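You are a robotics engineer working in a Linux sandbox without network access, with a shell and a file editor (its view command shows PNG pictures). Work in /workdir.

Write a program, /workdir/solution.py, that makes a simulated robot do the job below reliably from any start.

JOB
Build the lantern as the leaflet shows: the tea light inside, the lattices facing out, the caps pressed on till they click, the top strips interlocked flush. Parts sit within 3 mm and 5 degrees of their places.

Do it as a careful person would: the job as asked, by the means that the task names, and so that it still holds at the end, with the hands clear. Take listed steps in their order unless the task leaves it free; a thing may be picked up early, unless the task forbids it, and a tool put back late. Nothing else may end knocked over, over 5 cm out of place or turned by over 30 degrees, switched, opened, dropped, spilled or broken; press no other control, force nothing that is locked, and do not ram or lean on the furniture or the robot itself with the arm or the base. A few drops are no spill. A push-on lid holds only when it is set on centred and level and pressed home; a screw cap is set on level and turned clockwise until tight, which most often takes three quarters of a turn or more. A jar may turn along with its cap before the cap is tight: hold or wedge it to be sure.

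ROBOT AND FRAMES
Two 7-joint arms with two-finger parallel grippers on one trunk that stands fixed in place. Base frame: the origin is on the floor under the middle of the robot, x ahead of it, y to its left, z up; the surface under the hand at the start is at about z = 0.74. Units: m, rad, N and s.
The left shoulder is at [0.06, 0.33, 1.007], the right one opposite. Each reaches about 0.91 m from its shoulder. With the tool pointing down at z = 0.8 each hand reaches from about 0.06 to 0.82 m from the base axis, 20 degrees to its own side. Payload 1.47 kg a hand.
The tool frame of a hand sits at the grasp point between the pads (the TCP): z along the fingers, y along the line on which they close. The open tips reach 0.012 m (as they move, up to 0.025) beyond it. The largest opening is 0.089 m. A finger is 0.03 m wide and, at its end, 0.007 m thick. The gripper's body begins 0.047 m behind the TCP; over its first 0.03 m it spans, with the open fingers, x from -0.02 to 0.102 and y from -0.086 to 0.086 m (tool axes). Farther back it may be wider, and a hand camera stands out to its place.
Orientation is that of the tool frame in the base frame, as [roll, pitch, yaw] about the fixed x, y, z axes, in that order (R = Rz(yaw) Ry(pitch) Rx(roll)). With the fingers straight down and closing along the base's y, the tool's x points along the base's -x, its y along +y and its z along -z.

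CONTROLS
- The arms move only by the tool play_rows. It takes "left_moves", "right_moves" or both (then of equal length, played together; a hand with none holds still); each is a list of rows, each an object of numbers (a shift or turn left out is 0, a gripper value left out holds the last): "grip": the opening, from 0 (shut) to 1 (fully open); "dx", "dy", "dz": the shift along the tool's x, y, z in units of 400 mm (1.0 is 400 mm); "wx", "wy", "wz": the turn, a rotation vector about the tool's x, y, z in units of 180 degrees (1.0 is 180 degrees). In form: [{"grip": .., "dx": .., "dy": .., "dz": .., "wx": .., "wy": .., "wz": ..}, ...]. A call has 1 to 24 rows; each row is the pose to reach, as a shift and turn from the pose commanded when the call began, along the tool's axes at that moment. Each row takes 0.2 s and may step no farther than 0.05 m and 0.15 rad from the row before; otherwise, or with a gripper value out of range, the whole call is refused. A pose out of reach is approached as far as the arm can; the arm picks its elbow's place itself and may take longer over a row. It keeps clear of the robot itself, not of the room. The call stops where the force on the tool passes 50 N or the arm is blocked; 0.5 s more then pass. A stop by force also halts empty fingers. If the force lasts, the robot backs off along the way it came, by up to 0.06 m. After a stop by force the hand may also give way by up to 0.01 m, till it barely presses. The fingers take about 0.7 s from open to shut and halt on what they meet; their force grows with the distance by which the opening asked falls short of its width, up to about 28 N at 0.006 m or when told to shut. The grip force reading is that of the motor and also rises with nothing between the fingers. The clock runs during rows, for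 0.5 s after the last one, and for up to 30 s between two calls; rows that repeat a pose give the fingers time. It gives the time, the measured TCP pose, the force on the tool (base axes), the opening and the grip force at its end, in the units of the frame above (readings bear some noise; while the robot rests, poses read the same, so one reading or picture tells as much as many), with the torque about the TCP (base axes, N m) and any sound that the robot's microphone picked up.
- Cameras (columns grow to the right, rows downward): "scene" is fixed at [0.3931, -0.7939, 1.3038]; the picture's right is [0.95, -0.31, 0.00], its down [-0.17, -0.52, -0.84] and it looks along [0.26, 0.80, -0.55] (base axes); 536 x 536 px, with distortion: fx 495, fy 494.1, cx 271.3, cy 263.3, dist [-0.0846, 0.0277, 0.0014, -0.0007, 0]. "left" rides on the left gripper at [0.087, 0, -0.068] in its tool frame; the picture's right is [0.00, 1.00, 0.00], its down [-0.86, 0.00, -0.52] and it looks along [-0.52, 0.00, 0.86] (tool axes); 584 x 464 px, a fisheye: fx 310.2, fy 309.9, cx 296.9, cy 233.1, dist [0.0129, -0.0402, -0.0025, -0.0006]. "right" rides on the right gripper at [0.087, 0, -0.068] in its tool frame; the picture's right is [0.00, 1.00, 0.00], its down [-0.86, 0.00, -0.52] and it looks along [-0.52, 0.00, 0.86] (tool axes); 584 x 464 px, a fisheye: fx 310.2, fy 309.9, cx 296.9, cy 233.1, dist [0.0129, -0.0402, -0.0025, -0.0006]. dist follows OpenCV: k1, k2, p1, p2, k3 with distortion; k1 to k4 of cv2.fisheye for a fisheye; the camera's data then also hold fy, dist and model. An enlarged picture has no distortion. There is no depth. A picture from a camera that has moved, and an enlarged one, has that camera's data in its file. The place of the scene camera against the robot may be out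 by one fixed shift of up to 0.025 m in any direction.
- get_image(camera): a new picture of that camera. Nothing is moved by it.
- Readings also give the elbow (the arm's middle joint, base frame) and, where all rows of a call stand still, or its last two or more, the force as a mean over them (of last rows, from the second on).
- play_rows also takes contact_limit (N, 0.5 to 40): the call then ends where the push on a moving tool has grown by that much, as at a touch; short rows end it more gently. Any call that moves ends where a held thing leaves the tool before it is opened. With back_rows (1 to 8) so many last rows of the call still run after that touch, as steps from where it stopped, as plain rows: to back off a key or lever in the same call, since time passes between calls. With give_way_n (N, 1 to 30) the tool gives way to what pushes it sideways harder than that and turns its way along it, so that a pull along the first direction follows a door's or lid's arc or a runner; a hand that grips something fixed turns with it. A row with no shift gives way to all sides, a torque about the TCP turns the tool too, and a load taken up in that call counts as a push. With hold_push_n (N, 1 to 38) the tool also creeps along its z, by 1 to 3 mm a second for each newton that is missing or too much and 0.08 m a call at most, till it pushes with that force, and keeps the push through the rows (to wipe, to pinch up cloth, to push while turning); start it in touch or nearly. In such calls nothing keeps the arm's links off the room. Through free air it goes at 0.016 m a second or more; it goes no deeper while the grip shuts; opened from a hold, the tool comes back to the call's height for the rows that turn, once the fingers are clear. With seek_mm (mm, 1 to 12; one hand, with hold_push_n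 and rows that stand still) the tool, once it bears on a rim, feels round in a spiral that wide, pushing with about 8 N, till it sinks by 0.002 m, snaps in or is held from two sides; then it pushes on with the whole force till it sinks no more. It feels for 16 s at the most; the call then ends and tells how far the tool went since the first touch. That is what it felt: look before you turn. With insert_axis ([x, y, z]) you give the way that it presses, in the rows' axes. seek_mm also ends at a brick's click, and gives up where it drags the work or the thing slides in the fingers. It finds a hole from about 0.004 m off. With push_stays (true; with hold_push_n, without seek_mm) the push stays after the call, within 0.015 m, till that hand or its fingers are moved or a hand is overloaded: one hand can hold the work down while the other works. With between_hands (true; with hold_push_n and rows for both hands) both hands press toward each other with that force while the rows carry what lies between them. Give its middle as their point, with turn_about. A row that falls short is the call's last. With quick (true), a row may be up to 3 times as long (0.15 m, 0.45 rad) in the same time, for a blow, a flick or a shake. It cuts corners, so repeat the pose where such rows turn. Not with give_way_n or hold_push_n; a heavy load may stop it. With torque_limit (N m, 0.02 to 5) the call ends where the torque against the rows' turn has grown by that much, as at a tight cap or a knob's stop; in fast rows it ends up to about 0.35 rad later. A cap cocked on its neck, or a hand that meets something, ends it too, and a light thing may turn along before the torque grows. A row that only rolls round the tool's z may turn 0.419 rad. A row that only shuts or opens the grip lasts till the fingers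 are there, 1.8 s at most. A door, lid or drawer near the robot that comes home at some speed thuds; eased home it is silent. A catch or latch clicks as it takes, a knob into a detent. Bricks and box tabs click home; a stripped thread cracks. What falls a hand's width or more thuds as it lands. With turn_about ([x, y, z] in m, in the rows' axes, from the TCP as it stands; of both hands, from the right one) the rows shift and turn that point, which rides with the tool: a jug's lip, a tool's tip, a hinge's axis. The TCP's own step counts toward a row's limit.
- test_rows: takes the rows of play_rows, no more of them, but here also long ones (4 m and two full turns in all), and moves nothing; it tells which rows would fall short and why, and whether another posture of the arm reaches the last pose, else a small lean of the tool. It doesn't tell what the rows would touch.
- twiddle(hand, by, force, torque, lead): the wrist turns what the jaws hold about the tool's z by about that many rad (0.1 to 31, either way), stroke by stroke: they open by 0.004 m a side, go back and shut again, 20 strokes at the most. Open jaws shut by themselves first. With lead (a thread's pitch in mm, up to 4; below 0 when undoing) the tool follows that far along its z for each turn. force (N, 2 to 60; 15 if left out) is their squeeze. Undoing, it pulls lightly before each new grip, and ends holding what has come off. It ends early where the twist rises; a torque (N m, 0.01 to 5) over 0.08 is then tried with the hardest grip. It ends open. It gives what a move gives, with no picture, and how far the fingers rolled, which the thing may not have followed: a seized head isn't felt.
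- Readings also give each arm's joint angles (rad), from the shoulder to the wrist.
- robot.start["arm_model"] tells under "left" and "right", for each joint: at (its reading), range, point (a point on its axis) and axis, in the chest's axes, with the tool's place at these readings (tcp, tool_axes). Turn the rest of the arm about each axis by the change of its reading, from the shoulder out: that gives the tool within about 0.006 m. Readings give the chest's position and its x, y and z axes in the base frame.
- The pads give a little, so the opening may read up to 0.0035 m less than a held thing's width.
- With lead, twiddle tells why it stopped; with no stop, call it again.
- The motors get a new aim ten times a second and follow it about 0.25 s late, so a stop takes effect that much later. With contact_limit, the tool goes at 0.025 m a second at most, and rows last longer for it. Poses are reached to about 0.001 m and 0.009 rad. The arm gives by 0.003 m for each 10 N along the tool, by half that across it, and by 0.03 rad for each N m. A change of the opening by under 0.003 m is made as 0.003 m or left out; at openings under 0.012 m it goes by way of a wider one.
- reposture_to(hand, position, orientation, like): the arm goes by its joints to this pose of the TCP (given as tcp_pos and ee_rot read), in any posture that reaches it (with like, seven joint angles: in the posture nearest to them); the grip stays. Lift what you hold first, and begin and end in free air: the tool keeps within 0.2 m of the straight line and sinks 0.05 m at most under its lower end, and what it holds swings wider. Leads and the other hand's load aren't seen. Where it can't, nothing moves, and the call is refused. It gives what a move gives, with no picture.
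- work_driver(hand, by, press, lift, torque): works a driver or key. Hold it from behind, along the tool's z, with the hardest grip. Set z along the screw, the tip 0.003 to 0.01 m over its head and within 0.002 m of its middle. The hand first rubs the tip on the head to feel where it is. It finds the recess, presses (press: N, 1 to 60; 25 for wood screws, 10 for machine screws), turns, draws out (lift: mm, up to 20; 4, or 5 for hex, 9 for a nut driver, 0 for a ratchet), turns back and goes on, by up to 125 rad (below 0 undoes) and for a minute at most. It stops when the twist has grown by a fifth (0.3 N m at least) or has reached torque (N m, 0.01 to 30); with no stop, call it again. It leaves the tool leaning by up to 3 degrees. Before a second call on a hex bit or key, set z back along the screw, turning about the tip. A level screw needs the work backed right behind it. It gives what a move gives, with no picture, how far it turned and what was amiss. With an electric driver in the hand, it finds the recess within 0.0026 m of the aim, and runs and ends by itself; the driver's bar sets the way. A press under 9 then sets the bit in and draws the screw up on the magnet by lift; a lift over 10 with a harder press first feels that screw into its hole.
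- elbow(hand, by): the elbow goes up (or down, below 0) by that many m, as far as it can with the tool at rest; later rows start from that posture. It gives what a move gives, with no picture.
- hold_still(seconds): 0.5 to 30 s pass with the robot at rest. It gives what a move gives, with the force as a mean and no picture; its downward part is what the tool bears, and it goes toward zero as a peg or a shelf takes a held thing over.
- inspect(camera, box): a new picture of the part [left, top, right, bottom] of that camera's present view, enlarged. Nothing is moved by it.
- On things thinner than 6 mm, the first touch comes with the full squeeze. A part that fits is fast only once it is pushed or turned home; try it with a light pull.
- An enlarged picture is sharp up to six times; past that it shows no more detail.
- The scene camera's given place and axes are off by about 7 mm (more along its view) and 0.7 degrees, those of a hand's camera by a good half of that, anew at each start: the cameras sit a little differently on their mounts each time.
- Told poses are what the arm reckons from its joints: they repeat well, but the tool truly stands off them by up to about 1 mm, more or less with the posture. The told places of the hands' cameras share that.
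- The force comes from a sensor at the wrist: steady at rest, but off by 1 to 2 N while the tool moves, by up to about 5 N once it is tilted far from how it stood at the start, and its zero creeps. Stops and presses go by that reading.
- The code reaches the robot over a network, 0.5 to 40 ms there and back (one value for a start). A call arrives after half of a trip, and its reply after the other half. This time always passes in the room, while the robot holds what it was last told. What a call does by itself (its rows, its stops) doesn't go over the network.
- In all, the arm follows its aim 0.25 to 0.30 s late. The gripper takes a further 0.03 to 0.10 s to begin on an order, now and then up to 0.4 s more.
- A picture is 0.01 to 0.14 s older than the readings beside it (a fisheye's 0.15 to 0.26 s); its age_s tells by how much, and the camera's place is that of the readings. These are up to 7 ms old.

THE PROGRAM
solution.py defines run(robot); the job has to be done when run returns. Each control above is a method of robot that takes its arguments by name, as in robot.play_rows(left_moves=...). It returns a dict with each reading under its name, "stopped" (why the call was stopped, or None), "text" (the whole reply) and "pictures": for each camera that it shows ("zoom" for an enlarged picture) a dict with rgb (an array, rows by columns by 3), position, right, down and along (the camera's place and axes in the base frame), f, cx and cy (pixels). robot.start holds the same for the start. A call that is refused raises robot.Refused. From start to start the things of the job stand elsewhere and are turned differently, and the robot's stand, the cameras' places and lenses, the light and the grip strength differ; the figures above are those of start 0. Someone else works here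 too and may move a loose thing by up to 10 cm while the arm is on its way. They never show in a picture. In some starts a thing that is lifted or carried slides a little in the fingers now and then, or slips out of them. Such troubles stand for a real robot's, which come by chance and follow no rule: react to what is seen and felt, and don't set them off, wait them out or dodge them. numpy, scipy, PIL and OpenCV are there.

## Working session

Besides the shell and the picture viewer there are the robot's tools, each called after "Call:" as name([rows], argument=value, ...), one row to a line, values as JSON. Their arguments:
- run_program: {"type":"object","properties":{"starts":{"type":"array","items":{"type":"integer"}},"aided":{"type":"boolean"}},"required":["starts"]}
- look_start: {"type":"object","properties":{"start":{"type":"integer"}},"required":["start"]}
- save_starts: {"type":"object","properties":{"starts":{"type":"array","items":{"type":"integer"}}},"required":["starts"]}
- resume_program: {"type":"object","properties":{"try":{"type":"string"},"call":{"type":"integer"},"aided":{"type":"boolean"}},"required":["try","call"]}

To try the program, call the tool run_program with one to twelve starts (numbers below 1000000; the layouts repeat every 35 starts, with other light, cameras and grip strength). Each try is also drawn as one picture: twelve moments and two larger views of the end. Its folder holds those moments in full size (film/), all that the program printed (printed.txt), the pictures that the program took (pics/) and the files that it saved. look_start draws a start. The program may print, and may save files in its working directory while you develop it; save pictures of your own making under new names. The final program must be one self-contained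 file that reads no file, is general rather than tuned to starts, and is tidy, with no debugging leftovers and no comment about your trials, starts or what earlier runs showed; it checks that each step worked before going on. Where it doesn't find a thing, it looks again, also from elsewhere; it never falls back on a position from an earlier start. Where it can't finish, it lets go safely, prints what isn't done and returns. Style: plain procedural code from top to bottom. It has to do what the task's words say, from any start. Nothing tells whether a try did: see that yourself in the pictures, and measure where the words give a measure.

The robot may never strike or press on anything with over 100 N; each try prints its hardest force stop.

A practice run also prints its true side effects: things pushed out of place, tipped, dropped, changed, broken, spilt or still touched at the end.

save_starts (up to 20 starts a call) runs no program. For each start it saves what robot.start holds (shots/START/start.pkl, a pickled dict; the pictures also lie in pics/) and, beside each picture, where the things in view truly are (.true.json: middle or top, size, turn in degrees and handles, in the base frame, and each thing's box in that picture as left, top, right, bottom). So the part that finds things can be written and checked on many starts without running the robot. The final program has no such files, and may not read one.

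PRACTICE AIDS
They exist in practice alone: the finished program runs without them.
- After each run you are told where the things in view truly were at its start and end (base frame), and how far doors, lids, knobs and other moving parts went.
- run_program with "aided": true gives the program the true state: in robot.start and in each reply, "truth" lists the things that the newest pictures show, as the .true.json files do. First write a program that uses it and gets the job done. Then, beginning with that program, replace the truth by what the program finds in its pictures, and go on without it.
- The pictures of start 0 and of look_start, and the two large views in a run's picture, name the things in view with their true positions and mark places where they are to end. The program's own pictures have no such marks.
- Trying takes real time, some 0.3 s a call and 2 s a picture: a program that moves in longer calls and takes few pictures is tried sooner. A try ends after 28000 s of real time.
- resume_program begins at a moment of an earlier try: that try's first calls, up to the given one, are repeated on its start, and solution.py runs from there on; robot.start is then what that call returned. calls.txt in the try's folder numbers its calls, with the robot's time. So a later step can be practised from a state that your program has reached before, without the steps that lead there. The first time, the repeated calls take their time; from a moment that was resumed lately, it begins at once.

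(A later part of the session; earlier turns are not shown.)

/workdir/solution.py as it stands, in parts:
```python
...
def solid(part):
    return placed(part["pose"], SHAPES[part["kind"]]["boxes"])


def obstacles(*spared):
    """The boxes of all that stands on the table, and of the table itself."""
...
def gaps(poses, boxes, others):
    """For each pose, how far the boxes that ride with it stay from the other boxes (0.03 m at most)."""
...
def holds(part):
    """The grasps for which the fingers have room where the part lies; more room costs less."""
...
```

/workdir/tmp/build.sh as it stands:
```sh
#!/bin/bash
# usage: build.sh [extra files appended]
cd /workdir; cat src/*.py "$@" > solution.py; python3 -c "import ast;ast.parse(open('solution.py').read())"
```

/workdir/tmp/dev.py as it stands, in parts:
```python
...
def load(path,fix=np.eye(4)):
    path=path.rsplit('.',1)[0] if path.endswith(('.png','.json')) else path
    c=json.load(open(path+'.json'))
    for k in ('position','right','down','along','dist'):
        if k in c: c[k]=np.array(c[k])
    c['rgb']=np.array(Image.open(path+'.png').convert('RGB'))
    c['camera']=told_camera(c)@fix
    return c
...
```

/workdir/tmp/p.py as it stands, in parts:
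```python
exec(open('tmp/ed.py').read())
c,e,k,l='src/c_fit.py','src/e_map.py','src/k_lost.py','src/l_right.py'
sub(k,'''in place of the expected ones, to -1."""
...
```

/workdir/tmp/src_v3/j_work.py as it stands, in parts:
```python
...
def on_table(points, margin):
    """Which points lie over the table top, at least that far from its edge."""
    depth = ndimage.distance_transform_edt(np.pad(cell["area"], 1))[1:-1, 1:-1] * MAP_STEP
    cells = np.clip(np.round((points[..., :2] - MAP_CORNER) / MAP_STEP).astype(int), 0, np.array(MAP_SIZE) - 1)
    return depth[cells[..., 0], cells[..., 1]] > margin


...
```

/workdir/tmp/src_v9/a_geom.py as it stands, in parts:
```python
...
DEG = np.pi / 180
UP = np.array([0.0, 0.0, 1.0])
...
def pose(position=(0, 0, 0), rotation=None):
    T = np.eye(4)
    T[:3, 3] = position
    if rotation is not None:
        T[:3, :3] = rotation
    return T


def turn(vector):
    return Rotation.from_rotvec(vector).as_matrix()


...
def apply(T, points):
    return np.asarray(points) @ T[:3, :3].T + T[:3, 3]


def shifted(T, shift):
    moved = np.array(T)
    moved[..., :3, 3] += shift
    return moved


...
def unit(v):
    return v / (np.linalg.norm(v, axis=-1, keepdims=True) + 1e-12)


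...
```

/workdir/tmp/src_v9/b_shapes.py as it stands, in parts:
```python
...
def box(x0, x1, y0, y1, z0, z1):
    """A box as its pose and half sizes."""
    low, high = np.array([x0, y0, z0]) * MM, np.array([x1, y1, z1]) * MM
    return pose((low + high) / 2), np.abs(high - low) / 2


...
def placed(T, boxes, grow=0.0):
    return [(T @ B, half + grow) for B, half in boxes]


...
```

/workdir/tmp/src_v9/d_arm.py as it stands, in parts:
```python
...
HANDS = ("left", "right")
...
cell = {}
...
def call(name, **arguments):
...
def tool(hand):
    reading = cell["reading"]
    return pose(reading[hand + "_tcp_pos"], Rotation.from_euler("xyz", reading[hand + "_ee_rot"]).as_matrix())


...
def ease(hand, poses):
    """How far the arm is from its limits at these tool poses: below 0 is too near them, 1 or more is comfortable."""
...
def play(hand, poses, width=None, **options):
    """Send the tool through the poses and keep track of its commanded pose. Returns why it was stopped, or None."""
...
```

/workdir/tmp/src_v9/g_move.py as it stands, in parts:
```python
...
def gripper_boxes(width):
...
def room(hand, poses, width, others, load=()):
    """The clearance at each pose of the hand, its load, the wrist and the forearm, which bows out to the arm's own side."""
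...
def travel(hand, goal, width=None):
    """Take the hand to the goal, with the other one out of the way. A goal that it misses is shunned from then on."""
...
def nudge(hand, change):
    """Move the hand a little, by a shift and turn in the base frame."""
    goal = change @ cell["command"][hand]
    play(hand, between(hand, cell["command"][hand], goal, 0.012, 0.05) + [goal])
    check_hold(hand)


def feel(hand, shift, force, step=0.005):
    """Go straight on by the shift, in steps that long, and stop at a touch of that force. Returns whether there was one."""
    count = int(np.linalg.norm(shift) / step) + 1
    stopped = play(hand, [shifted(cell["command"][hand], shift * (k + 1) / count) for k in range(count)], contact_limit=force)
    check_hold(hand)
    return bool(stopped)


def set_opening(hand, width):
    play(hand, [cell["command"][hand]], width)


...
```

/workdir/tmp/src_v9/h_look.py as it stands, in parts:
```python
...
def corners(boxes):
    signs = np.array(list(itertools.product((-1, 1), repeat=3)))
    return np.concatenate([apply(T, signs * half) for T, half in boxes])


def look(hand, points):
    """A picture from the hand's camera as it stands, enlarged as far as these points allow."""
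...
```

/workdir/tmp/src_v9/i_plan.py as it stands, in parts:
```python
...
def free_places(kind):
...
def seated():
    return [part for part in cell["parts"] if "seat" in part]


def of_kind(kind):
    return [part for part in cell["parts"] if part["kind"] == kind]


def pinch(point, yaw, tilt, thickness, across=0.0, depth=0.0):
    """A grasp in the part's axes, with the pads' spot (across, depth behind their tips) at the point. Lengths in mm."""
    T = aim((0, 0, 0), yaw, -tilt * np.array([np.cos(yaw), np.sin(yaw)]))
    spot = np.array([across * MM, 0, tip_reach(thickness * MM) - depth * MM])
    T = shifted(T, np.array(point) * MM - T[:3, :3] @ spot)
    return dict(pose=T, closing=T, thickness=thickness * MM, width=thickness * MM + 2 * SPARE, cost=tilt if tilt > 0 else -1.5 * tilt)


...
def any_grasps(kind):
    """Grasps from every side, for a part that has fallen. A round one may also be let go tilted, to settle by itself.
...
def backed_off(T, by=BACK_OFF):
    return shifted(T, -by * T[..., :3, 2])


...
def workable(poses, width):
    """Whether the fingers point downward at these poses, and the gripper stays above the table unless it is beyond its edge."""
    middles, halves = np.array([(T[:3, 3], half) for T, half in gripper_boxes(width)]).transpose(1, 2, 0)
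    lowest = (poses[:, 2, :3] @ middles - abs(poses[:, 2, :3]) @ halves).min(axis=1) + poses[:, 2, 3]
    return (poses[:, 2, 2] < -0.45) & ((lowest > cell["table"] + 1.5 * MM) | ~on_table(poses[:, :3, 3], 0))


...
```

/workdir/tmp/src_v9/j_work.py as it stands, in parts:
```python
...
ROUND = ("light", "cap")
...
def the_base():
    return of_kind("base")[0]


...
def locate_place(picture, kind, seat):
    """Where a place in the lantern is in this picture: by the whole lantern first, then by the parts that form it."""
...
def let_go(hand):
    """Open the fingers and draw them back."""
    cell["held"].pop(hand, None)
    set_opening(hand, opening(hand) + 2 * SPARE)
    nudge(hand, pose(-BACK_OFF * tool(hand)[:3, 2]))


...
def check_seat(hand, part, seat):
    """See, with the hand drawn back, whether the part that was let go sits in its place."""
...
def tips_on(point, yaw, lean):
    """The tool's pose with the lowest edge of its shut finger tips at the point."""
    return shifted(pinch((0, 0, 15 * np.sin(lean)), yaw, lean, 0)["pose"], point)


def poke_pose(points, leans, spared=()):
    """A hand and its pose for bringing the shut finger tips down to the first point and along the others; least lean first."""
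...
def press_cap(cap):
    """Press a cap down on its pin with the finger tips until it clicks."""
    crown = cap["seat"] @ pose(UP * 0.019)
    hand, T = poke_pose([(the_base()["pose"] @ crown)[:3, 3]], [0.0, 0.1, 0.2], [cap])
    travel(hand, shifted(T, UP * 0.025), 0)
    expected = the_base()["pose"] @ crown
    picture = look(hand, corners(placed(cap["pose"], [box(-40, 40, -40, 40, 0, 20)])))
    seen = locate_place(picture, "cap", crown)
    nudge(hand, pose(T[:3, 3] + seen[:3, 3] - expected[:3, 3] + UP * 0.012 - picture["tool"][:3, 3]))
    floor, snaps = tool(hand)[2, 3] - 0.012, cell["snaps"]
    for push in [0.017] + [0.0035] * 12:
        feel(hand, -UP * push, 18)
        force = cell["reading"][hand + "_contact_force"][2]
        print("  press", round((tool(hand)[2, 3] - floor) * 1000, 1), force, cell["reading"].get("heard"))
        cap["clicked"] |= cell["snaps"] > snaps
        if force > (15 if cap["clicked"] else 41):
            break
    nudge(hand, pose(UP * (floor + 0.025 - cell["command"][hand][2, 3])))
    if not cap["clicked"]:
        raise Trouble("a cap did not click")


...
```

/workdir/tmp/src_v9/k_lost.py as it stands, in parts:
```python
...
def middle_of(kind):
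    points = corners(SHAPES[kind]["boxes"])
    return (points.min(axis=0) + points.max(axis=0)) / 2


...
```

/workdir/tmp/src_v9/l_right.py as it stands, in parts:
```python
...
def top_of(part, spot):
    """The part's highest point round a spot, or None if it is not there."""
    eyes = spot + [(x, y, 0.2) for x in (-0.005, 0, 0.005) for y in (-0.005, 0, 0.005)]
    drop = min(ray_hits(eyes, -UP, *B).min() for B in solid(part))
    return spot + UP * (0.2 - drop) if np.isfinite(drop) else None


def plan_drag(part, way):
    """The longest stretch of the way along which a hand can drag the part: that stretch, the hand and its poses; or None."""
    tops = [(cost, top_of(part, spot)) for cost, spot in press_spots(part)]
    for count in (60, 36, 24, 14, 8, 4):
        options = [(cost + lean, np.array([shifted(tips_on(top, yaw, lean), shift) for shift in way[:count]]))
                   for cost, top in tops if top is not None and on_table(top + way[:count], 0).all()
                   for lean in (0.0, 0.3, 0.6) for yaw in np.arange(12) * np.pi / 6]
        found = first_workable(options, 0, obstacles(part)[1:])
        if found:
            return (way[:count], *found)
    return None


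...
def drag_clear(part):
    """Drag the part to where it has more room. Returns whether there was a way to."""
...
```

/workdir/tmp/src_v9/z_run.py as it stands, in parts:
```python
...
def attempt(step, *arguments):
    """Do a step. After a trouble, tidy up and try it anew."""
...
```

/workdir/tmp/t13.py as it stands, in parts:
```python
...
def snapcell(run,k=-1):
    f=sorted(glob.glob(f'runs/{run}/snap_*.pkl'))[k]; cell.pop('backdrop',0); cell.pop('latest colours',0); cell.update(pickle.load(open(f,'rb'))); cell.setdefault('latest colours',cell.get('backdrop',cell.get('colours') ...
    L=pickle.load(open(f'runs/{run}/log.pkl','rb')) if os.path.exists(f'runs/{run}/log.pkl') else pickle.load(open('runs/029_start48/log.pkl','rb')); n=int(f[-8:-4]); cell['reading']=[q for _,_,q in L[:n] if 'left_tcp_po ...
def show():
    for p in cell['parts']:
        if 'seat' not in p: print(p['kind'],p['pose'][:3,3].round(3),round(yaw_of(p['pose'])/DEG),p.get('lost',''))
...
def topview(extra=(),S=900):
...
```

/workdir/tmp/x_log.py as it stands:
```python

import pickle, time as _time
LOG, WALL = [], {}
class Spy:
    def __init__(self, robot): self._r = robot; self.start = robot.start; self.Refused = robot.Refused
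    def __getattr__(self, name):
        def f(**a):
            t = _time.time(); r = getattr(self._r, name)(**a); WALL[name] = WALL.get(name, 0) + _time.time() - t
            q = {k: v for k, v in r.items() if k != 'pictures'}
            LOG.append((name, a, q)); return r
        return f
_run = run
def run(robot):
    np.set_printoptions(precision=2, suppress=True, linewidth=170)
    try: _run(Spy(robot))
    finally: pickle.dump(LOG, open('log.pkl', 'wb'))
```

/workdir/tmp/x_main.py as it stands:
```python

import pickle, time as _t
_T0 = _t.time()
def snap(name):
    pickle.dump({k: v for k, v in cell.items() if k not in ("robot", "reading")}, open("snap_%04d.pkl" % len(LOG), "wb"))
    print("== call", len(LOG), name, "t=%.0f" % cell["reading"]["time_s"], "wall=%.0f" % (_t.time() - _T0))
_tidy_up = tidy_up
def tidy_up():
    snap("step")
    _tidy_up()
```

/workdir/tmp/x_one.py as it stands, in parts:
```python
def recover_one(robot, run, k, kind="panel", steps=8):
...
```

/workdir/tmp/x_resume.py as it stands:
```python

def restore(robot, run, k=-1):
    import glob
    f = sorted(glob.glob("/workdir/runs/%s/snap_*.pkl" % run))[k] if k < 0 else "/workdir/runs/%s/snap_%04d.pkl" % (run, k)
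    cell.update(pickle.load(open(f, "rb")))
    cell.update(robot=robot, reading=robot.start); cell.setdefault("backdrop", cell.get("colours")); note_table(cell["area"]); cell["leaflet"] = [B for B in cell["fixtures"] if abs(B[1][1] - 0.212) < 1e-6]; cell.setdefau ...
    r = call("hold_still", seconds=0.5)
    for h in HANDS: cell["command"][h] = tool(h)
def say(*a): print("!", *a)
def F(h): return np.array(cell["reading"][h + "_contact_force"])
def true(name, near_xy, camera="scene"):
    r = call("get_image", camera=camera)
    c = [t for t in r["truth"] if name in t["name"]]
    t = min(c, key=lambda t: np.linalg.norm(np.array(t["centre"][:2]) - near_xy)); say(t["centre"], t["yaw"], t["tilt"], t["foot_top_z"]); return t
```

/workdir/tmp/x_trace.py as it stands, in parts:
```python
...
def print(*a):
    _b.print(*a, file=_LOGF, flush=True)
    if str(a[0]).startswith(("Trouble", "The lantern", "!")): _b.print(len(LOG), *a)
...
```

```bash
cd /workdir && cat > tmp/t56.py <<'EOF'
import pickle,numpy as np,glob,collections,re
np.set_printoptions(precision=2,suppress=True,linewidth=170)
R=[]
for f in sorted(glob.glob('runs/0[2-4]*/log.pkl')):
    try: L=pickle.load(open(f,'rb'))
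    except Exception: continue
    for n,(name,a,q) in enumerate(L):
        if name!='play_rows' or n<2: continue
        h='left' if 'left_moves' in a else 'right'; p=L[n-1][2]
        if h+'_width' not in p or len(a[h+'_moves'])!=1 or 'grip' not in a[h+'_moves'][0]: continue
        if 0.0185<p[h+'_width']<0.0215 and q[h+'_width']>0.03 and 0.925<q[h+'_tcp_pos'][2]<0.945 and p[h+'_finger_force']>15:
            F0,F1=np.array(p[h+'_contact_force']),np.array(q[h+'_contact_force'])
            from scipy.spatial.transform import Rotation as Ro
            M=Ro.from_euler('xyz',p[h+'_ee_rot']).as_matrix(); d=M.T@(F0-F1); m=M.T@(np.array(p[h+'_moment'])-np.array(q[h+'_moment']))
            mv=M.T@(np.array(q[h+'_tcp_pos'])-np.array(p[h+'_tcp_pos']))*1000
            R.append(['snap' in str(q.get('heard')),abs(d[0]),abs(d[1]),-d[2],np.degrees(np.arccos(min(1,-M[2,2]))),p[h+'_width']*1000,p[h+'_finger_force'],abs(mv[0]),abs(mv[1]),mv[2],bool(p.get('stopped')),h=='left',(q[h+'_tcp_pos'][2]-0.93)*1000])
R=np.array(R,float); names='snap |Fx| |Fy| Fz lean width grip |dx| |dy| dz stopped left z'.split()
print(len(R),R[:,0].sum())
for k,nm in enumerate(names[1:],1): print('%8s'%nm,'snap',np.percentile(R[R[:,0]==1,k],[10,30,50,70,90]),'none',np.percentile(R[R[:,0]==0,k],[10,30,50,70,90]))
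EOF
python tmp/t56.py; sed -n 120,140p src/b_shapes.py; sed -n 8,30p src/i_plan.py
```

```text
275 23.0
    |Fx| snap [0.01 0.04 0.1  0.16 0.22] none [0.01 0.06 0.12 0.19 0.31]
    |Fy| snap [0.02 0.1  0.12 0.14 0.25] none [0.   0.06 0.1  0.16 0.25]
      Fz snap [0.36 0.4  0.5  0.6  0.7 ] none [0.3  0.46 0.6  0.61 0.8 ]
    lean snap [ 0.09  0.12  0.15  0.2  26.16] none [ 0.09  0.12  0.21  0.32 19.88]
   width snap [19.5  19.6  19.7  19.94 20.18] none [19.5 19.6 19.7 20.  20.1]
    grip snap [25.3  27.04 27.8  27.9  28.08] none [24.4 26.6 27.7 27.9 28.2]
    |dx| snap [0.   0.   0.   0.02 0.08] none [0.   0.   0.02 0.07 0.14]
    |dy| snap [0.   0.   0.   0.01 0.09] none [0.   0.   0.   0.07 0.12]
      dz snap [0.   0.09 0.1  0.1  0.1 ] none [0.   0.07 0.1  0.1  0.14]
 stopped snap [1. 1. 1. 1. 1.] none [1. 1. 1. 1. 1.]
    left snap [0. 0. 0. 1. 1.] none [0. 0. 1. 1. 1.]
       z snap [0.96 2.   2.3  2.86 5.8 ] none [0.9 1.7 2.1 2.7 6.3]
        boxes += placed(level(0, 0, 0, k * np.pi / 2), [box(42, 70, -70, 70, 0, 14)])
    return shape(edges, boxes, 2.5)


def cap_shape():
    edges = lathe([(10, 0), (10, 11.5), (9.6, 13.6), (8.6, 15.5), (7, 17), (5, 18.2), (2.6, 18.9), (0.3, 19.2)], rims=(True, False))
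    return shape(edges, round_boxes(10, 0, 14) + round_boxes(6, 14, 18), 1.5)


def strip_shape(notches_up):
    side = [(56, -8), (56, 8)]
    for x in (21, -21):
        side += [(x + 4.3, 8), (x + 4.3, 0), (x - 4.3, 0), (x - 4.3, 8)]
    side = np.array(side + [(-56, 8), (-56, -8)], float) * (1 if notches_up else -1) + (0, 8)
    kept = (0, 8) if notches_up else (8, 16)
    boxes = [box(-56, 56, -4, 4, *kept)] + [box(a, b, -4, 4, 0, 16) for a, b in ((-56, -25.3), (-16.7, 16.7), (25.3, 56))]
    return shape(prism(side, -4, 4, 1.0), boxes, 2.0, turn((np.pi / 2, 0, 0)))


SHAPES = {"base": base_shape(), "light": light_shape(), "post": post_shape(), "panel": panel_shape(),
          "frame": frame_shape(), "cap": cap_shape(), "lower strip": strip_shape(True), "upper strip": strip_shape(False)}
    any_turn = np.arange(12) * np.pi / 6
    if kind == "light":
        return [(0, level(0, 0, 16 * MM, yaw)) for yaw in any_turn]
    if kind == "post":
        return [(k, quarter[k] @ level(-55 * MM, -55 * MM, 22 * MM)) for k in range(4)]
    if kind == "panel":
        return [(k, quarter[k] @ level(0, -55 * MM, 22 * MM)) for k in range(4)]
    if kind == "frame":
        return [(0, quarter[k] @ level(0, 0, 147 * MM)) for k in range(4)]
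    if kind == "cap":
        return [(k, quarter[k] @ level(-55 * MM, -55 * MM, 161 * MM, yaw)) for k in range(4) for yaw in any_turn]
    return [(k, quarter[k] @ level(0, -21 * MM, 153 * MM, yaw)) for k in range(4) for yaw in (0, np.pi)]


def free_places(kind):
    taken = [part["place"] for part in seated() if part["kind"] == kind]
    if kind.endswith("strip"):
        lower = [part["place"] for part in seated() if part["kind"] == "lower strip"]
        if lower:
            taken += [k for k in range(4) if (k % 2 == lower[0] % 2) == (kind == "upper strip")]
    return [(name, seat) for name, seat in places(kind) if name not in taken]
```

```bash
cd /workdir && cat > tmp/r1.py <<'EOF'
STYLES = "AAAA"; TRIALS = 25
rnd = np.random.default_rng(1)
def release(hand, style):
    if style == "B": nudge(hand, pose(UP * 0.002))
    if style == "C": feel(hand, -UP * 0.003, 18)
    if style == "D":
        for w in (0.0165, 0.0195, 0.0226): set_opening(hand, w)
    set_opening(hand, 0.034)
_insert0 = insert
def insert(hand, seat):
    _insert0(hand, seat)
    style, part = STYLES[len([p for p in seated() if p["kind"] == "cap"])], cell["held"][hand]
    T, snaps = cell["command"][hand], cell["snaps"]
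    for k in range(TRIALS):
        del cell["held"][hand]
        release(hand, style)
        if cell["snaps"] > snaps: say(style, "snap at release", k + 1); break
        play(hand, [T]); set_opening(hand, 0); cell["held"][hand] = part
        if cell["snaps"] > snaps: say(style, "snap at regrip", k + 1); break
        nudge(hand, pose(UP * 0.003 + np.r_[rnd.normal(0, 0.0003, 2), 0]))
        feel(hand, -UP * 0.008, 3, 0.002)
        if cell["snaps"] > snaps: say(style, "snap at lowering", k + 1); break
    else: say(style, "no snap in", TRIALS)
    cell["held"][hand] = part
    play(hand, [T]); set_opening(hand, 0)
    z0 = np.array(call("hold_still", seconds=1)[hand + "_contact_force"])
    play(hand, [shifted(T, UP * 0.001 * k) for k in range(1, 6)])
    say("   pull", np.array(call("hold_still", seconds=1)[hand + "_contact_force"]) - z0)
    play(hand, [T] * 2)
def run(robot):
    np.set_printoptions(precision=2, suppress=True, linewidth=170)
    restore(robot, "043_start332", 313)
    while free_places("cap"): attempt(fit_next, "cap")
EOF
bash tmp/build.sh tmp/x_main.py tmp/x_trace.py tmp/x_log.py tmp/x_resume.py tmp/r1.py
```

```text
(no output)
```

Call:
resume_program(try="043_start332", call=313)

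```text
start 332: the program ran to its end; ended at 894 s after 208 calls; force stops 0; side effects: none; picture: runs/047_start332/film.png
truly, at the start (base frame, m): 
truly, at the end (base frame, m): 
0 ! A snap at release 4
0 !    pull [-0.2 -0.1 -1.2]
0 ! A snap at release 1
0 !    pull [ 0.3 -0.1 -1.2]
0 ! A snap at release 18
0 !    pull [ 0.4 -0.3 -1.5]
0 ! A snap at release 2
0 !    pull [-0.2  0.2 -1.9]
```

```bash
cd /workdir && sed -i 's/^STYLES = .*/STYLES = "BCDC"; TRIALS = 25/' tmp/r1.py && bash tmp/build.sh tmp/x_main.py tmp/x_trace.py tmp/x_log.py tmp/x_resume.py tmp/r1.py
```

```text
(no output)
```

Call:
resume_program(try="043_start332", call=313)

```text
start 332: the program ran to its end; ended at 1010 s after 323 calls; force stops 0; side effects: none; picture: runs/048_start332/film.png
truly, at the start (base frame, m): 
truly, at the end (base frame, m): 
0 ! B no snap in 25
0 !    pull [-0.1 -0.1 -0.4]
0 ! C snap at release 2
0 !    pull [ 0.3 -0.5 -1.1]
0 ! D snap at release 7
0 !    pull [ 0.2 -0.1 -1.5]
0 ! C snap at release 1
0 !    pull [-0.1  0.2 -1.5]
```

```bash
cd /workdir && cat > tmp/r1.py <<'EOF'
rnd = np.random.default_rng(2)
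_insert0 = insert
def insert(hand, seat):
    _insert0(hand, seat)
    part = cell["held"][hand]
    T, snaps = cell["command"][hand], cell["snaps"]
    for k in range(20):
        nudge(hand, pose(UP * 0.0015)); del cell["held"][hand]
        set_opening(hand, 0.034)
        if cell["snaps"] > snaps: say("snap at release", k + 1); break
        play(hand, [T]); set_opening(hand, 0); cell["held"][hand] = part
        if cell["snaps"] > snaps: say("snap at regrip", k + 1); break
        nudge(hand, pose(UP * 0.003 + np.r_[rnd.normal(0, 0.0003, 2), 0]))
        feel(hand, -UP * 0.008, 3, 0.002)
        if cell["snaps"] > snaps: say("snap at lowering", k + 1); break
    else: say("no snap in 20")
    cell["held"][hand] = part
    play(hand, [shifted(T, UP * 0.0015)]); set_opening(hand, 0)
def touches(cap, step, count):
    crown = cap["seat"] @ pose(UP * 0.019)
    hand, T = poke_pose([(the_base()["pose"] @ crown)[:3, 3]], [0.0, 0.1, 0.2], [cap])
    travel(hand, shifted(T, UP * 0.025), 0)
    expected = the_base()["pose"] @ crown
    picture = look(hand, corners(placed(cap["pose"], [box(-40, 40, -40, 40, 0, 20)])))
    seen = locate_place(picture, "cap", crown)
    nudge(hand, pose(T[:3, 3] + seen[:3, 3] - expected[:3, 3] + UP * 0.003 - picture["tool"][:3, 3]))
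    top, snaps = cell["command"][hand], cell["snaps"]
    for k in range(count):
        play(hand, [shifted(top, rnd.normal(0, 0.0005, 3))])
        feel(hand, -UP * 0.008, 18, step)
        if cell["snaps"] > snaps: say("step", step, "snap at touch", k + 1, F(hand), tool(hand)[2, 3]); break
    else: say("step", step, "no snap in", count, F(hand))
    nudge(hand, pose(UP * 0.03))
def run(robot):
    np.set_printoptions(precision=2, suppress=True, linewidth=170)
    restore(robot, "043_start332", 313)
    while free_places("cap"): attempt(fit_next, "cap")
    for cap, step in zip(of_kind("cap"), (0.0045, 0.0007, 0.0045, 0.0007)):
        say(cap["clicked"]); touches(cap, step, 60)
EOF
bash tmp/build.sh tmp/x_main.py tmp/x_trace.py tmp/x_log.py tmp/x_resume.py tmp/r1.py
```

```text
(no output)
```

Call:
resume_program(try="043_start332", call=313)

```text
start 332: the program ran to its end; ended at 1351 s after 642 calls; force stops 0; side effects: none; picture: runs/049_start332/film.png
truly, at the start (base frame, m): 
truly, at the end (base frame, m): 
0 ! no snap in 20
0 ! no snap in 20
0 ! no snap in 20
0 ! no snap in 20
0 ! False
0 ! step 0.0045 snap at touch 4 [-1.2  0.9  7. ] 0.9454
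0 ! False
0 ! step 0.0007 snap at touch 3 [-1.2  1.3  6.2] 0.9455
0 ! False
0 ! step 0.0045 snap at touch 16 [-1.2  1.1  7. ] 0.9455
0 ! False
0 ! step 0.0007 snap at touch 7 [-1.4  0.8  8.6] 0.9454
```

```bash
cd /workdir && sed -n 365,400p src/j_work.py
```

```text
               and gaps([np.eye(4)], solid(part), solid(other))[0] < 0.002]
    if pick(chosen["hand"], part, chosen["grasp"]):
        fit_held(chosen["hand"], chosen["target"])
        for other in leaning:
            examine(other)


# ---------------------------------------------------------------- work with the shut fingers

def first_workable(options, width, others):
    """Of the options (cost, tool poses), the best that a hand gets through with room to spare: that hand and the poses, or None."""
    rated = []
    for hand, (cost, poses) in itertools.product(HANDS, options):
        comfort = ease(hand, np.r_[poses, shifted(poses, UP * BACK_OFF)]).min()
        if comfort > 0.05:
            rated.append((cost - 0.3 * min(comfort, 0.5) + 0.03 * np.linalg.norm(poses[0] - tool(hand)), hand, poses))
    for _, hand, poses in sorted(rated, key=lambda option: option[0]):
        if all(room(hand, some, width, others).min() > 0.004 for some in (poses[-1:], poses[:1], poses, shifted(poses, UP * BACK_OFF))):
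            return hand, poses
    return None


def tips_on(point, yaw, lean):
    """The tool's pose with the lowest edge of its shut finger tips at the point."""
    return shifted(pinch((0, 0, 15 * np.sin(lean)), yaw, lean, 0)["pose"], point)


def poke_pose(points, leans, spared=()):
    """A hand and its pose for bringing the shut finger tips down to the first point and along the others; least lean first."""
    found = first_workable([(lean, np.array([tips_on(point, yaw, lean) for point in points]))
                            for lean in leans for yaw in np.arange(24) * np.pi / 12], 0.01, obstacles(*spared))
    if found is None:
        raise Trouble("no hand gets there")
    return found[0], found[1][0]
```

```bash
cd /workdir && cat > tmp/r1.py <<'EOF'
rnd = np.random.default_rng(3)
_insert0 = insert
def insert(hand, seat):
    _insert0(hand, seat); nudge(hand, pose(UP * 0.0015))
def touches(cap, side, count):
    crown = cap["seat"] @ pose(UP * 0.019)
    hand, T = poke_pose([(the_base()["pose"] @ crown)[:3, 3]], [0.0, 0.1, 0.2], [cap])
    T = T @ pose((0, side, 0))
    travel(hand, shifted(T, UP * 0.025), 0)
    expected = the_base()["pose"] @ crown
    picture = look(hand, corners(placed(cap["pose"], [box(-40, 40, -40, 40, 0, 20)])))
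    seen = locate_place(picture, "cap", crown)
    nudge(hand, pose(T[:3, 3] + seen[:3, 3] - expected[:3, 3] + UP * 0.003 - picture["tool"][:3, 3]))
    top, snaps = cell["command"][hand], cell["snaps"]
    for k in range(count):
        play(hand, [shifted(top, rnd.normal(0, 0.0005, 3))])
        if cell["snaps"] > snaps: say("side", side, "snap at lift", k); break
        feel(hand, -UP * 0.008, 18, 0.0045)
        if cell["snaps"] > snaps: say("side", side, "snap at touch", k + 1, F(hand), tool(hand)[2, 3]); break
    else: say("side", side, "no snap in", count, F(hand), tool(hand)[2, 3])
    nudge(hand, pose(UP * 0.03))
def run(robot):
    np.set_printoptions(precision=2, suppress=True, linewidth=170)
    restore(robot, "043_start332", 313)
    while free_places("cap"): attempt(fit_next, "cap")
    for cap, side in zip(of_kind("cap"), (0.0035, 0.0035, -0.0035, 0)):
        say(cap["clicked"]); touches(cap, side, 40)
EOF
bash tmp/build.sh tmp/x_main.py tmp/x_trace.py tmp/x_log.py tmp/x_resume.py tmp/r1.py
```

```text
(no output)
```

Call:
resume_program(try="043_start332", call=313)

```text
start 332: the program ran to its end; ended at 834 s after 151 calls; force stops 0; side effects: none; picture: runs/050_start332/film.png
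truly, at the start (base frame, m): 
truly, at the end (base frame, m): 
0 ! False
0 ! side 0.0035 snap at lift 8
0 ! False
0 ! side 0.0035 snap at lift 6
0 ! False
0 ! side -0.0035 snap at lift 1
0 ! False
0 ! side 0 snap at lift 8
```

```bash
cd /workdir && python - <<'EOF'
p='src/j_work.py'; s=open(p).read()
a='''    insert(hand, seat)
    let_go(hand)
    check_seat(hand, part, seat)
'''
b='''    insert(hand, seat)
    if part["kind"] == "cap":  # A cap that is let go while it bears on its catch may latch before it is home.
        nudge(hand, pose(UP * 0.0015))
    let_go(hand)
    check_seat(hand, part, seat)
'''
assert s.count(a)==1; s=s.replace(a,b)
a='if force > (15 if cap["clicked"] else 41):'; assert s.count(a)==1; s=s.replace(a,'if force > (22 if cap["clicked"] else 41):')
open(p,'w').write(s)
EOF
cp tmp/final_036.py solution.py
cat > tmp/t57.py <<'EOF'
exec(open('tmp/t13.py').read())
snapcell('043_start317',-1); show()
im=topview(S=2000); cv2.imwrite('tmp/o.png',im[600:1400,800:1800,::-1])
cap=[p for p in cell['parts'] if p['kind']=='cap' and 'seat' not in p][0]
print(cap['pose'].round(2), len(holds(cap)), gaps([np.eye(4)],solid(cap),obstacles(cap)[1:]))
EOF
python tmp/t57.py; sed -n 30,128p src/i_plan.py
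```

```text
base [0.46 0.18 0.74] 1 
upper strip [ 0.75 -0.02  0.74] -90 
lower strip [ 0.82 -0.26  0.74] 22 
upper strip [ 0.48 -0.09  0.74] 88 
lower strip [ 0.44 -0.23  0.74] -3 
cap [0.51 0.09 0.75] -116 False
[[ 0.    0.9   0.44  0.51]
 [-0.   -0.44  0.9   0.09]
 [ 1.   -0.   -0.    0.75]
 [ 0.    0.    0.    1.  ]] 0 [-0.]

def seated():
    return [part for part in cell["parts"] if "seat" in part]


def of_kind(kind):
    return [part for part in cell["parts"] if part["kind"] == kind]


def pinch(point, yaw, tilt, thickness, across=0.0, depth=0.0):
    """A grasp in the part's axes, with the pads' spot (across, depth behind their tips) at the point. Lengths in mm."""
    T = aim((0, 0, 0), yaw, -tilt * np.array([np.cos(yaw), np.sin(yaw)]))
    spot = np.array([across * MM, 0, tip_reach(thickness * MM) - depth * MM])
    T = shifted(T, np.array(point) * MM - T[:3, :3] @ spot)
    return dict(pose=T, closing=T, thickness=thickness * MM, width=thickness * MM + 2 * SPARE, cost=tilt if tilt > 0 else -1.5 * tilt)


def askew(grasp, point, roll, swivel):
    """The grasp begun with the hand rolled or swivelled about the point, for more reach; the part turns to match as the fingers shut."""
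    closing = pose(np.array(point) * MM, turn((roll, 0, swivel))) @ pose(-np.array(point) * MM) @ grasp["pose"]
    return dict(grasp, closing=closing, width=grasp["width"] + 0.044 * abs(np.tan(swivel)), cost=grasp["cost"] + 0.4 + abs(roll) + abs(swivel))


def low_pinch(x, y, lowest, yaw, tilt, thickness, aside=0.0):
    """A grasp whose lowest finger corner is at that height; when tilted, the pads take the part nearer to that corner."""
    across = -aside * np.clip(tilt / (25 * DEG), -1, 1)
    return pinch((x, y, lowest + 15 * abs(np.sin(tilt)) + across * np.sin(tilt)), yaw, tilt, thickness, across)


def grasps(kind):
    tilts = np.array([0, 10, 20, 30, 40, 45, 50, 55, -10, -20, -30]) * DEG
    half_turns, quarter_turns, any_turn = (np.arange(n) * 2 * np.pi / n for n in (2, 4, 24))
    if kind == "light":
        return [low_pinch(0, 0, 9, yaw, tilt, 38, 8) for yaw in any_turn for tilt in tilts]
    if kind == "cap":
        return [low_pinch(0, 0, 3, yaw, tilt, 20, 9) for yaw in any_turn for tilt in tilts]
    if kind == "post":
        return [pinch((0, 0, 103), yaw, tilt, 22, depth=19) for yaw in quarter_turns for tilt in tilts]
    if kind == "panel":
        square = [pinch((0, 0, 103), yaw, tilt, 6, depth=19) for yaw in half_turns for tilt in tilts]
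        return square + [askew(grasp, (0, 0, 103), roll * DEG, 0) for grasp in square for roll in (-3, 3)]
    if kind == "frame":
        return [low_pinch(56 * np.cos(side), 56 * np.sin(side), 2.5, side + np.pi / 2 + yaw, tilt, 28)
                for side in quarter_turns for yaw in half_turns for tilt in tilts[abs(tilts) < 25 * DEG]]
    choices = []
    for x, yaw, tilt, swivel in itertools.product((0, -40, 40), half_turns, tilts, (0, -15, 15, -30, 30, -45, 45)):
        grasp = low_pinch(x, 0, 3, yaw, tilt, 8, 3)
        grasp["cost"] += 0.35 * (x != 0)
        if not swivel or not x:
            choices.append(askew(grasp, (x, 0, 0), 0, swivel * DEG) if swivel else grasp)
    return choices


def grip_spots(kind):
    """Where any two fingers can take a part: a point (mm), the line on which they close, and the thickness there."""
    x, y = np.eye(3)[:2]
    if kind in ROUND:
        point, thickness = ((0, 0, 9), 38) if kind == "light" else ((0, 0, 8), 20)
        return [(point, turn(UP * a) @ x, thickness) for a in np.arange(12) * np.pi / 12]
    if kind == "post":
        spots = [(z * UP + aside * np.cross(line, UP), line, 22) for line in (x, y) for aside in (-6, 0, 6) for z in (8, 35, 65, 92, 117)]
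        return spots + [(-7 * UP, line, 14) for line in (x, y)]
    if kind == "panel":
        return [((u, 0, z), y, 6) for u in (-38, -19, 0, 19, 38) for z in (10, 36, 62, 88, 114) if abs(u) > 30 or abs(z - 62) > 30]
    if kind == "frame":
        return [(56 * line + 7 * UP, line, 28) for line in (x, -x, y, -y)]
    return [((u, 0, 8), y, 8) for u in (0, -40, 40)] + [((u, v, 8), UP, 16) for u in (0, -8, 8, -40, 40) for v in (-1.5, 1.5)]


@functools.cache
def any_grasps(kind):
    """Grasps from every side, for a part that has fallen. A round one may also be let go tilted, to settle by itself.
    A panel's free edge may also be taken aslant, with the fingers open wide; it lines up with them as it is lifted."""
    choices, middle = [], middle_of(kind)
    for (point, line, thickness), sign in itertools.product(grip_spots(kind), (1, -1)):
        first = unit(np.cross(line, UP if abs(line[2]) < 0.5 else (1, 0, 0)))
        tried = []
        for angle, depth, across in itertools.product(np.arange(36) * 10 * DEG, (2.5, 5, 9, 14), (0, -8, 8, -12.5, 12.5)):
            fingers = turn(line * angle) @ first
            axes = np.c_[np.cross(sign * line, fingers), sign * line, fingers]
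            T = pose(np.array(point) * MM - axes @ (across * MM, 0, tip_reach(thickness * MM) - depth * MM), axes)
            cost = 1 / depth + 0.01 * abs(across) + 2 * np.linalg.norm(np.array(point) * MM - middle)
            tried.append(dict(pose=T, closing=T, thickness=thickness * MM, width=thickness * MM + 2 * SPARE, cost=cost))
        poses, body = np.array([grasp["pose"] for grasp in tried]), SHAPES[kind]["boxes"]
        clear = np.minimum(gaps(poses, gripper_boxes(thickness * MM + 2 * SPARE), body), gaps(backed_off(poses), gripper_boxes(0), body)) > 4 * MM
        choices += itertools.compress(tried, clear)
    for grasp, tilt in itertools.product(choices * (kind in ROUND), (-25, 25)):
        tilted = pose(middle + UP * 0.007, turn(grasp["pose"][:3, 1] * tilt * DEG)) @ pose(-middle) @ grasp["pose"]
        choices.append(dict(grasp, pose=tilted, cost=grasp["cost"] + 0.2))
    for grasp, roll in itertools.product(choices * (kind == "panel"), (-28, 28)):
        closing = grasp["pose"] @ pose(UP * 0.015, turn((roll * DEG, 0, 0))) @ pose(-UP * 0.015)
        if grasp["cost"] < 0.35 and gaps([closing, backed_off(closing, 0.02)], gripper_boxes(0.05), SHAPES[kind]["boxes"]).min() > 4 * MM:
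            choices.append(dict(grasp, closing=closing, width=0.05, cost=grasp["cost"] + 1))
    return choices


# For each kind, in m: how far it rises to come free where it stood, and how far it sinks into its place.
LIFT = {"post": 0.022, "panel": 0.022}
SINK = {"light": 0.006, "post": 0.013, "panel": 0.125, "frame": 0.025, "cap": 0.011, "lower strip": 0.008, "upper strip": 0.016}
```

View /workdir/tmp/o.png

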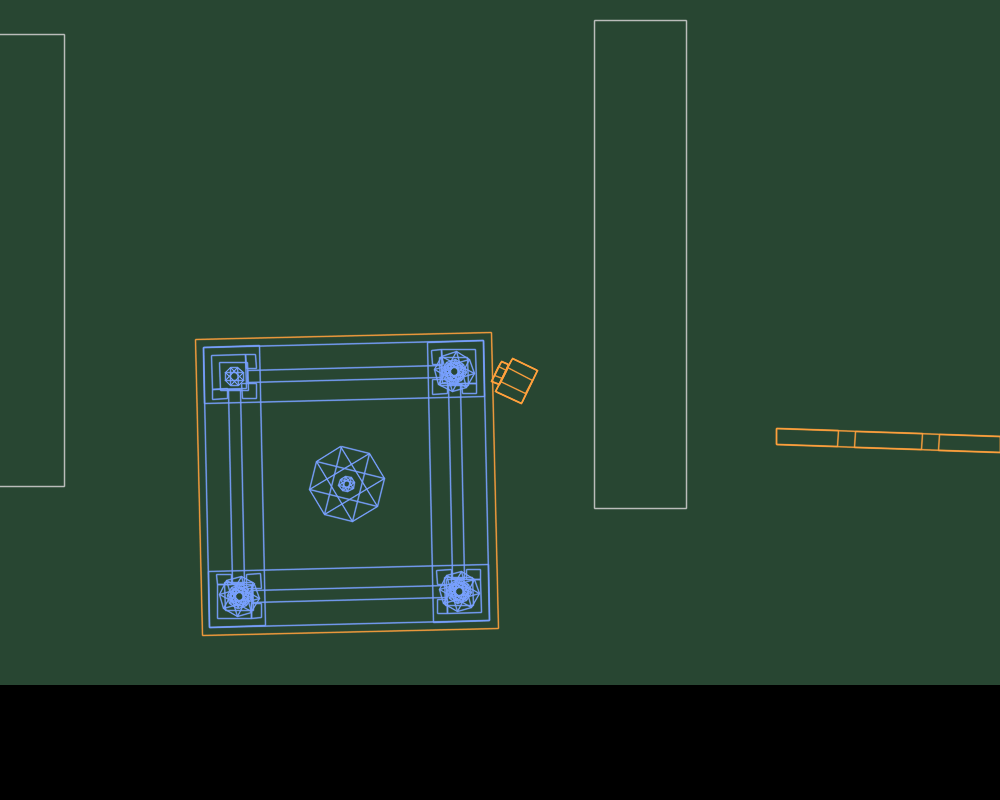

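```bash
cd /workdir && sed -n 128,190p src/i_plan.py; cat > tmp/t58.py <<'EOF'
exec(open('tmp/t13.py').read())
snapcell('043_start317',-1)
cap=[p for p in cell['parts'] if p['kind']=='cap' and 'seat' not in p][0]
others=obstacles(cap)
top=top_of(cap,apply(cap['pose'],middle_of('cap')))
for across in (0,-0.011,0.011):
  for lean in (0,0.3,0.6,0.8,-0.3,-0.6):
    best=[]
    for yaw in np.arange(24)*np.pi/12:
        T=tips_on(top,yaw,lean)@pose((across,0,0))
        for h in HANDS:
            if ease(h,np.array([T])).min()>0.05: best.append((room(h,[T],0,others[1:]).min(),h,round(yaw/DEG)))
    print(across,lean,max(best) if best else None)
base=[g for g in any_grasps('cap') if g['pose'] is g['closing']]
print(len(base),len(any_grasps('cap')))
m=middle_of('cap')
for sw in (0,-15,15,-25,25):
    C=np.array([pose(m,turn(unit(np.cross(g['pose'][:3,1],UP))*sw*DEG))@pose(-m)@g['pose'] for g in base]); picks=cap['pose']@C
    ok=np.flatnonzero(workable(picks,0.02))
    cl=[gaps([picks[k],backed_off(picks[k])],gripper_boxes(0.034),others[1:]).min() for k in ok]
    print(sw,len(ok),np.sort(cl)[::-1][:5]*1000,(np.array(cl)>0.0015).sum())
EOF
python tmp/t58.py
```

```text
SINK = {"light": 0.006, "post": 0.013, "panel": 0.125, "frame": 0.025, "cap": 0.011, "lower strip": 0.008, "upper strip": 0.016}
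HOVER, BACK_OFF, SPARE = 0.012, 0.04, 0.007


def approach_height(kind):
    """How high over its place a part arrives; a panel has to clear the posts' pins as well."""
    return SINK[kind] + HOVER + (0.023 if kind == "panel" else 0)


def backed_off(T, by=BACK_OFF):
    return shifted(T, -by * T[..., :3, 2])


def clear_to_grip(hand, T, grasp, width, others, rise):
    """Whether the fingers, open that far, get to the pose and away, and the shut ones get that far up from it."""
    return (room(hand, [backed_off(T, BACK_OFF * f) for f in (0, 0.25, 0.5, 0.75, 1)], width, others).min() > 1.5 * MM
            and room(hand, [shifted(T, UP * rise * f) for f in (0.3, 0.6, 1)], grasp["thickness"], others).min() > 1.5 * MM)


def clear_to_turn(part, grasp, others):
    """Whether the part has room to turn as the fingers shut on it."""
    swing = to_vector(grasp["closing"] @ inverse(grasp["pose"]))
    clear = gaps([part["pose"] @ from_vector(f * swing) for f in np.linspace(0, 1, 5)], SHAPES[part["kind"]]["boxes"], others[1:])
    return clear[0] < 0 or clear.min() > min(clear[0], 6 * MM) - 1 * MM


def workable(poses, width):
    """Whether the fingers point downward at these poses, and the gripper stays above the table unless it is beyond its edge."""
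    middles, halves = np.array([(T[:3, 3], half) for T, half in gripper_boxes(width)]).transpose(1, 2, 0)
    lowest = (poses[:, 2, :3] @ middles - abs(poses[:, 2, :3]) @ halves).min(axis=1) + poses[:, 2, 3]
    return (poses[:, 2, 2] < -0.45) & ((lowest > cell["table"] + 1.5 * MM) | ~on_table(poses[:, :3, 3], 0))


def plan(part, targets, rise, others=None, choices=None, hands=HANDS):
    """The best hand, grasp and target (its number) for taking the part to one of the target poses, or None."""
    patience = 40 if choices else 2000
    choices, lift = choices or grasps(part["kind"]), LIFT.get(part["kind"], 0.01)
    picks = part["pose"] @ np.array([grasp["closing"] for grasp in choices])
    usable = workable(picks, choices[0]["thickness"])
    choices, picks = list(itertools.compress(choices, usable)), picks[usable]
    if not choices:
        return None
    puts = np.array(targets)[:, None] @ np.array([grasp["pose"] for grasp in choices])
    t, g = np.nonzero([workable(put, choices[0]["thickness"]) for put in puts])
    costs, options = np.array([grasp["cost"] for grasp in choices]), []
    for hand in hands:
        at_pick = np.min([ease(hand, T) for T in (picks, backed_off(picks), shifted(picks, UP * lift))], axis=0)[g]
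        at_put = np.min([ease(hand, T) for T in (puts[t, g], backed_off(puts[t, g]), shifted(puts[t, g], UP * rise))], axis=0)
        scores = 0.6 * np.minimum(at_pick, 0.4) + 0.6 * np.minimum(at_put, 0.6) + 0.02 * np.minimum(at_put + at_pick, 3) - costs[g]
        options += [(scores[k], hand, g[k], t[k]) for k in np.flatnonzero(np.minimum(at_pick, at_put) > 0)]
    others, can_pick, misses = others or obstacles(part), {}, 0
    for score, hand, g, t in sorted(options, reverse=True):
        grasp = choices[g]
        if (hand, g) not in can_pick:
            can_pick[hand, g] = clear_to_grip(hand, picks[g], grasp, grasp["width"], others, lift) and clear_to_turn(part, grasp, others)
        if can_pick[hand, g] and clear_to_grip(hand, puts[t, g], grasp, grasp["thickness"] + 2 * SPARE, others, rise):
            return dict(hand=hand, grasp=grasp, target=t, score=score)
        misses += can_pick[hand, g]
        if misses > patience:
            break
    return None
0 0 (np.float64(-0.02488289662773492), 'right', 270)
0 0.3 (np.float64(-0.021317945413515015), 'right', 345)
0 0.6 (np.float64(-0.013276226349089523), 'left', 210)
0 0.8 (np.float64(0.0006247929997684233), 'left', 270)
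0 -0.3 (np.float64(-0.006405935650279271), 'right', 90)
0 -0.6 (np.float64(-0.002251789926824406), 'right', 90)
-0.011 0 (np.float64(-0.020896098910857065), 'right', 270)
-0.011 0.3 (np.float64(-0.01806722314025188), 'right', 345)
-0.011 0.6 (np.float64(-0.0118263432422685), 'left', 30)
-0.011 0.8 (np.float64(0.006898946149188883), 'left', 270)
-0.011 -0.3 (np.float64(-0.016914637030650426), 'right', 90)
-0.011 -0.6 (np.float64(-0.0038588430356461013), 'right', 150)
0.011 0 (np.float64(-0.015896098911078092), 'right', 90)
0.011 0.3 (np.float64(-0.02416334922381094), 'right', 240)
0.011 0.6 (np.float64(-0.013964035089573758), 'right', 345)
0.011 0.8 (np.float64(-0.002846829523076161), 'left', 255)
0.011 -0.3 (np.float64(0.004102765730091881), 'right', 90)
0.011 -0.6 (np.float64(0.004025733842671575), 'right', 120)
17280 51840
0 152 [-7.48 -7.48 -8.28 -8.28 -9.32] 0
-15 157 [-6.52 -7.61 -7.61 -8.3  -8.32] 0
15 157 [-2.85 -2.85 -5.27 -5.27 -5.31] 0
-25 164 [-4.48 -5.03 -5.08 -5.08 -5.7 ] 0
25 164 [ 0.59  0.59 -1.9  -1.97 -2.25] 0
```

```bash
cd /workdir && python - <<'EOF'
p='src/j_work.py'; s=open(p).read()
a='''def tips_on(point, yaw, lean):
    """The tool's pose with the lowest edge of its shut finger tips at the point."""
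    return shifted(pinch((0, 0, 15 * np.sin(lean)), yaw, lean, 0)["pose"], point)
'''
b='''def tips_on(point, yaw, lean, across=0):
    """The tool's pose with its shut finger tips over the point and their lowest edge as high as it; or, given a spot on them
    (mm from their middle), with that spot at the point."""
    return shifted(pinch((0, 0, 0 if across else 15 * np.sin(lean)), yaw, lean, 0, across)["pose"], point)
'''
assert s.count(a)==1; open(p,'w').write(s.replace(a,b))
p='src/l_right.py'; s=open(p).read()
a='''    for count in (60, 36, 24, 14, 8, 4):
        options = [(cost + lean, np.array([shifted(tips_on(top, yaw, lean), shift) for shift in way[:count]]))
                   for cost, top in tops if top is not None and on_table(top + way[:count], 0).all()
                   for lean in (0.0, 0.3, 0.6) for yaw in np.arange(12) * np.pi / 6]
'''
b='''    stances = [(0.0, 0), (0.3, 0), (0.6, 0)] + [(-0.32, -12), (-0.5, -12), (0.8, 12)] * (part["kind"] in ROUND)
    for count in (60, 36, 24, 14, 8, 4):
        options = [(cost + abs(lean) + 0.05 * abs(across), np.array([shifted(tips_on(top, yaw, lean, across), shift) for shift in way[:count]]))
                   for cost, top in tops if top is not None and on_table(top + way[:count], 0).all()
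                   for lean, across in stances for yaw in np.arange(12) * np.pi / 6]
'''
assert s.count(a)==1; open(p,'w').write(s.replace(a,b))
EOF
cat > tmp/t59.py <<'EOF'
exec(open('tmp/t13.py').read())
snapcell('043_start317',-1)
cap=[p for p in cell['parts'] if p['kind']=='cap' and 'seat' not in p][0]
def drag(part,way,hand,poses): print(hand,way.round(3).tolist(),poses[0])
t=time.time(); print(drag_clear(cap),time.time()-t)
EOF
python tmp/t59.py; cat > tmp/r1.py <<'EOF'
def run(robot):
    recover_one(robot, "043_start317", 477, "cap", 10)
EOF
bash tmp/build.sh tmp/x_main.py tmp/x_trace.py tmp/x_log.py tmp/x_resume.py tmp/x_one.py tmp/r1.py
```

```text
left [[0.0, 0.0, 0.0], [0.009, -0.003, 0.0], [0.016, -0.004, 0.0], [0.024, -0.004, 0.0], [0.032, -0.004, 0.0], [0.04, -0.004, 0.0], [0.048, -0.002, 0.0], [0.056, 0.001, 0.0], [0.063, 0.008, 0.0], [0.069, 0.016, 0.0]] [[-0.   -1.    0.    0.51]
 [-0.95  0.    0.31  0.07]
 [-0.31  0.   -0.95  0.78]
 [ 0.    0.    0.    1.  ]]
True 0.35146331787109375
```

Call:
resume_program(try="043_start317", call=477)

```text
start 317: the program ran to its end; ended at 1368 s after 112 calls; force stops 0; side effects: none; picture: runs/051_start317/film.png
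truly, at the start (base frame, m): 
truly, at the end (base frame, m): 
0 ! seated
```

```bash
cd /workdir && grep -E "^(==|drag|found|aside|regrip|Trouble|!|  seat)" runs/051_start317/trace.txt | cut -c1-150
```

```text
== call 0 step t=1024 wall=709
drag cap left 10 [0.511, 0.094] [0.069, 0.016, 0.0] -0.9492354180824408
found cap 0.98 [0.5247, 0.0889, 0.7503] [-4.14973097e-01 -9.09833682e-01  2.19127514e-08] False
== call 0 step t=1093 wall=768
drag cap right 8 [0.525, 0.089] [0.055, 0.021, 0.0] -0.9492354180824408
found cap 1.16 [0.5339, 0.0875, 0.7497] [ 7.38199200e-01  6.74582790e-01 -1.20954675e-09] False
== call 0 step t=1173 wall=830
aside cap left 0.52 [0.53244132 0.07862335] [ 0.53363604 -0.03636396] [7.07106781e-01 7.07106781e-01 2.22044605e-16]
found cap 1.02 [0.5395, -0.0295, 0.7495] [ 9.99999709e-01 -7.62315786e-04  4.37231731e-11] False
== call 0 step t=1256 wall=894
aside cap left 0.64 [ 0.53327337 -0.03594896] [ 0.44 -0.03] [0. 0. 1.]
found cap 1.05 [0.4296, -0.0314, 0.7493] [1.00459955e-12 8.65774952e-15 1.00000000e+00] False
== call 0 step t=1333 wall=952
  seat 0.81 [-2.06278181e-01 -4.27541045e-01  2.06304648e+00  1.65354950e-01
! seated
```

```bash
cd /workdir && rm -rf tmp/src_v10 && cp -r src tmp/src_v10 && bash tmp/build.sh tmp/x_main.py tmp/x_drop.py tmp/x_trace.py tmp/x_log.py && df -h . | tail -1
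```

```text
/dev/vda        252G   43G   39G  53% /
```

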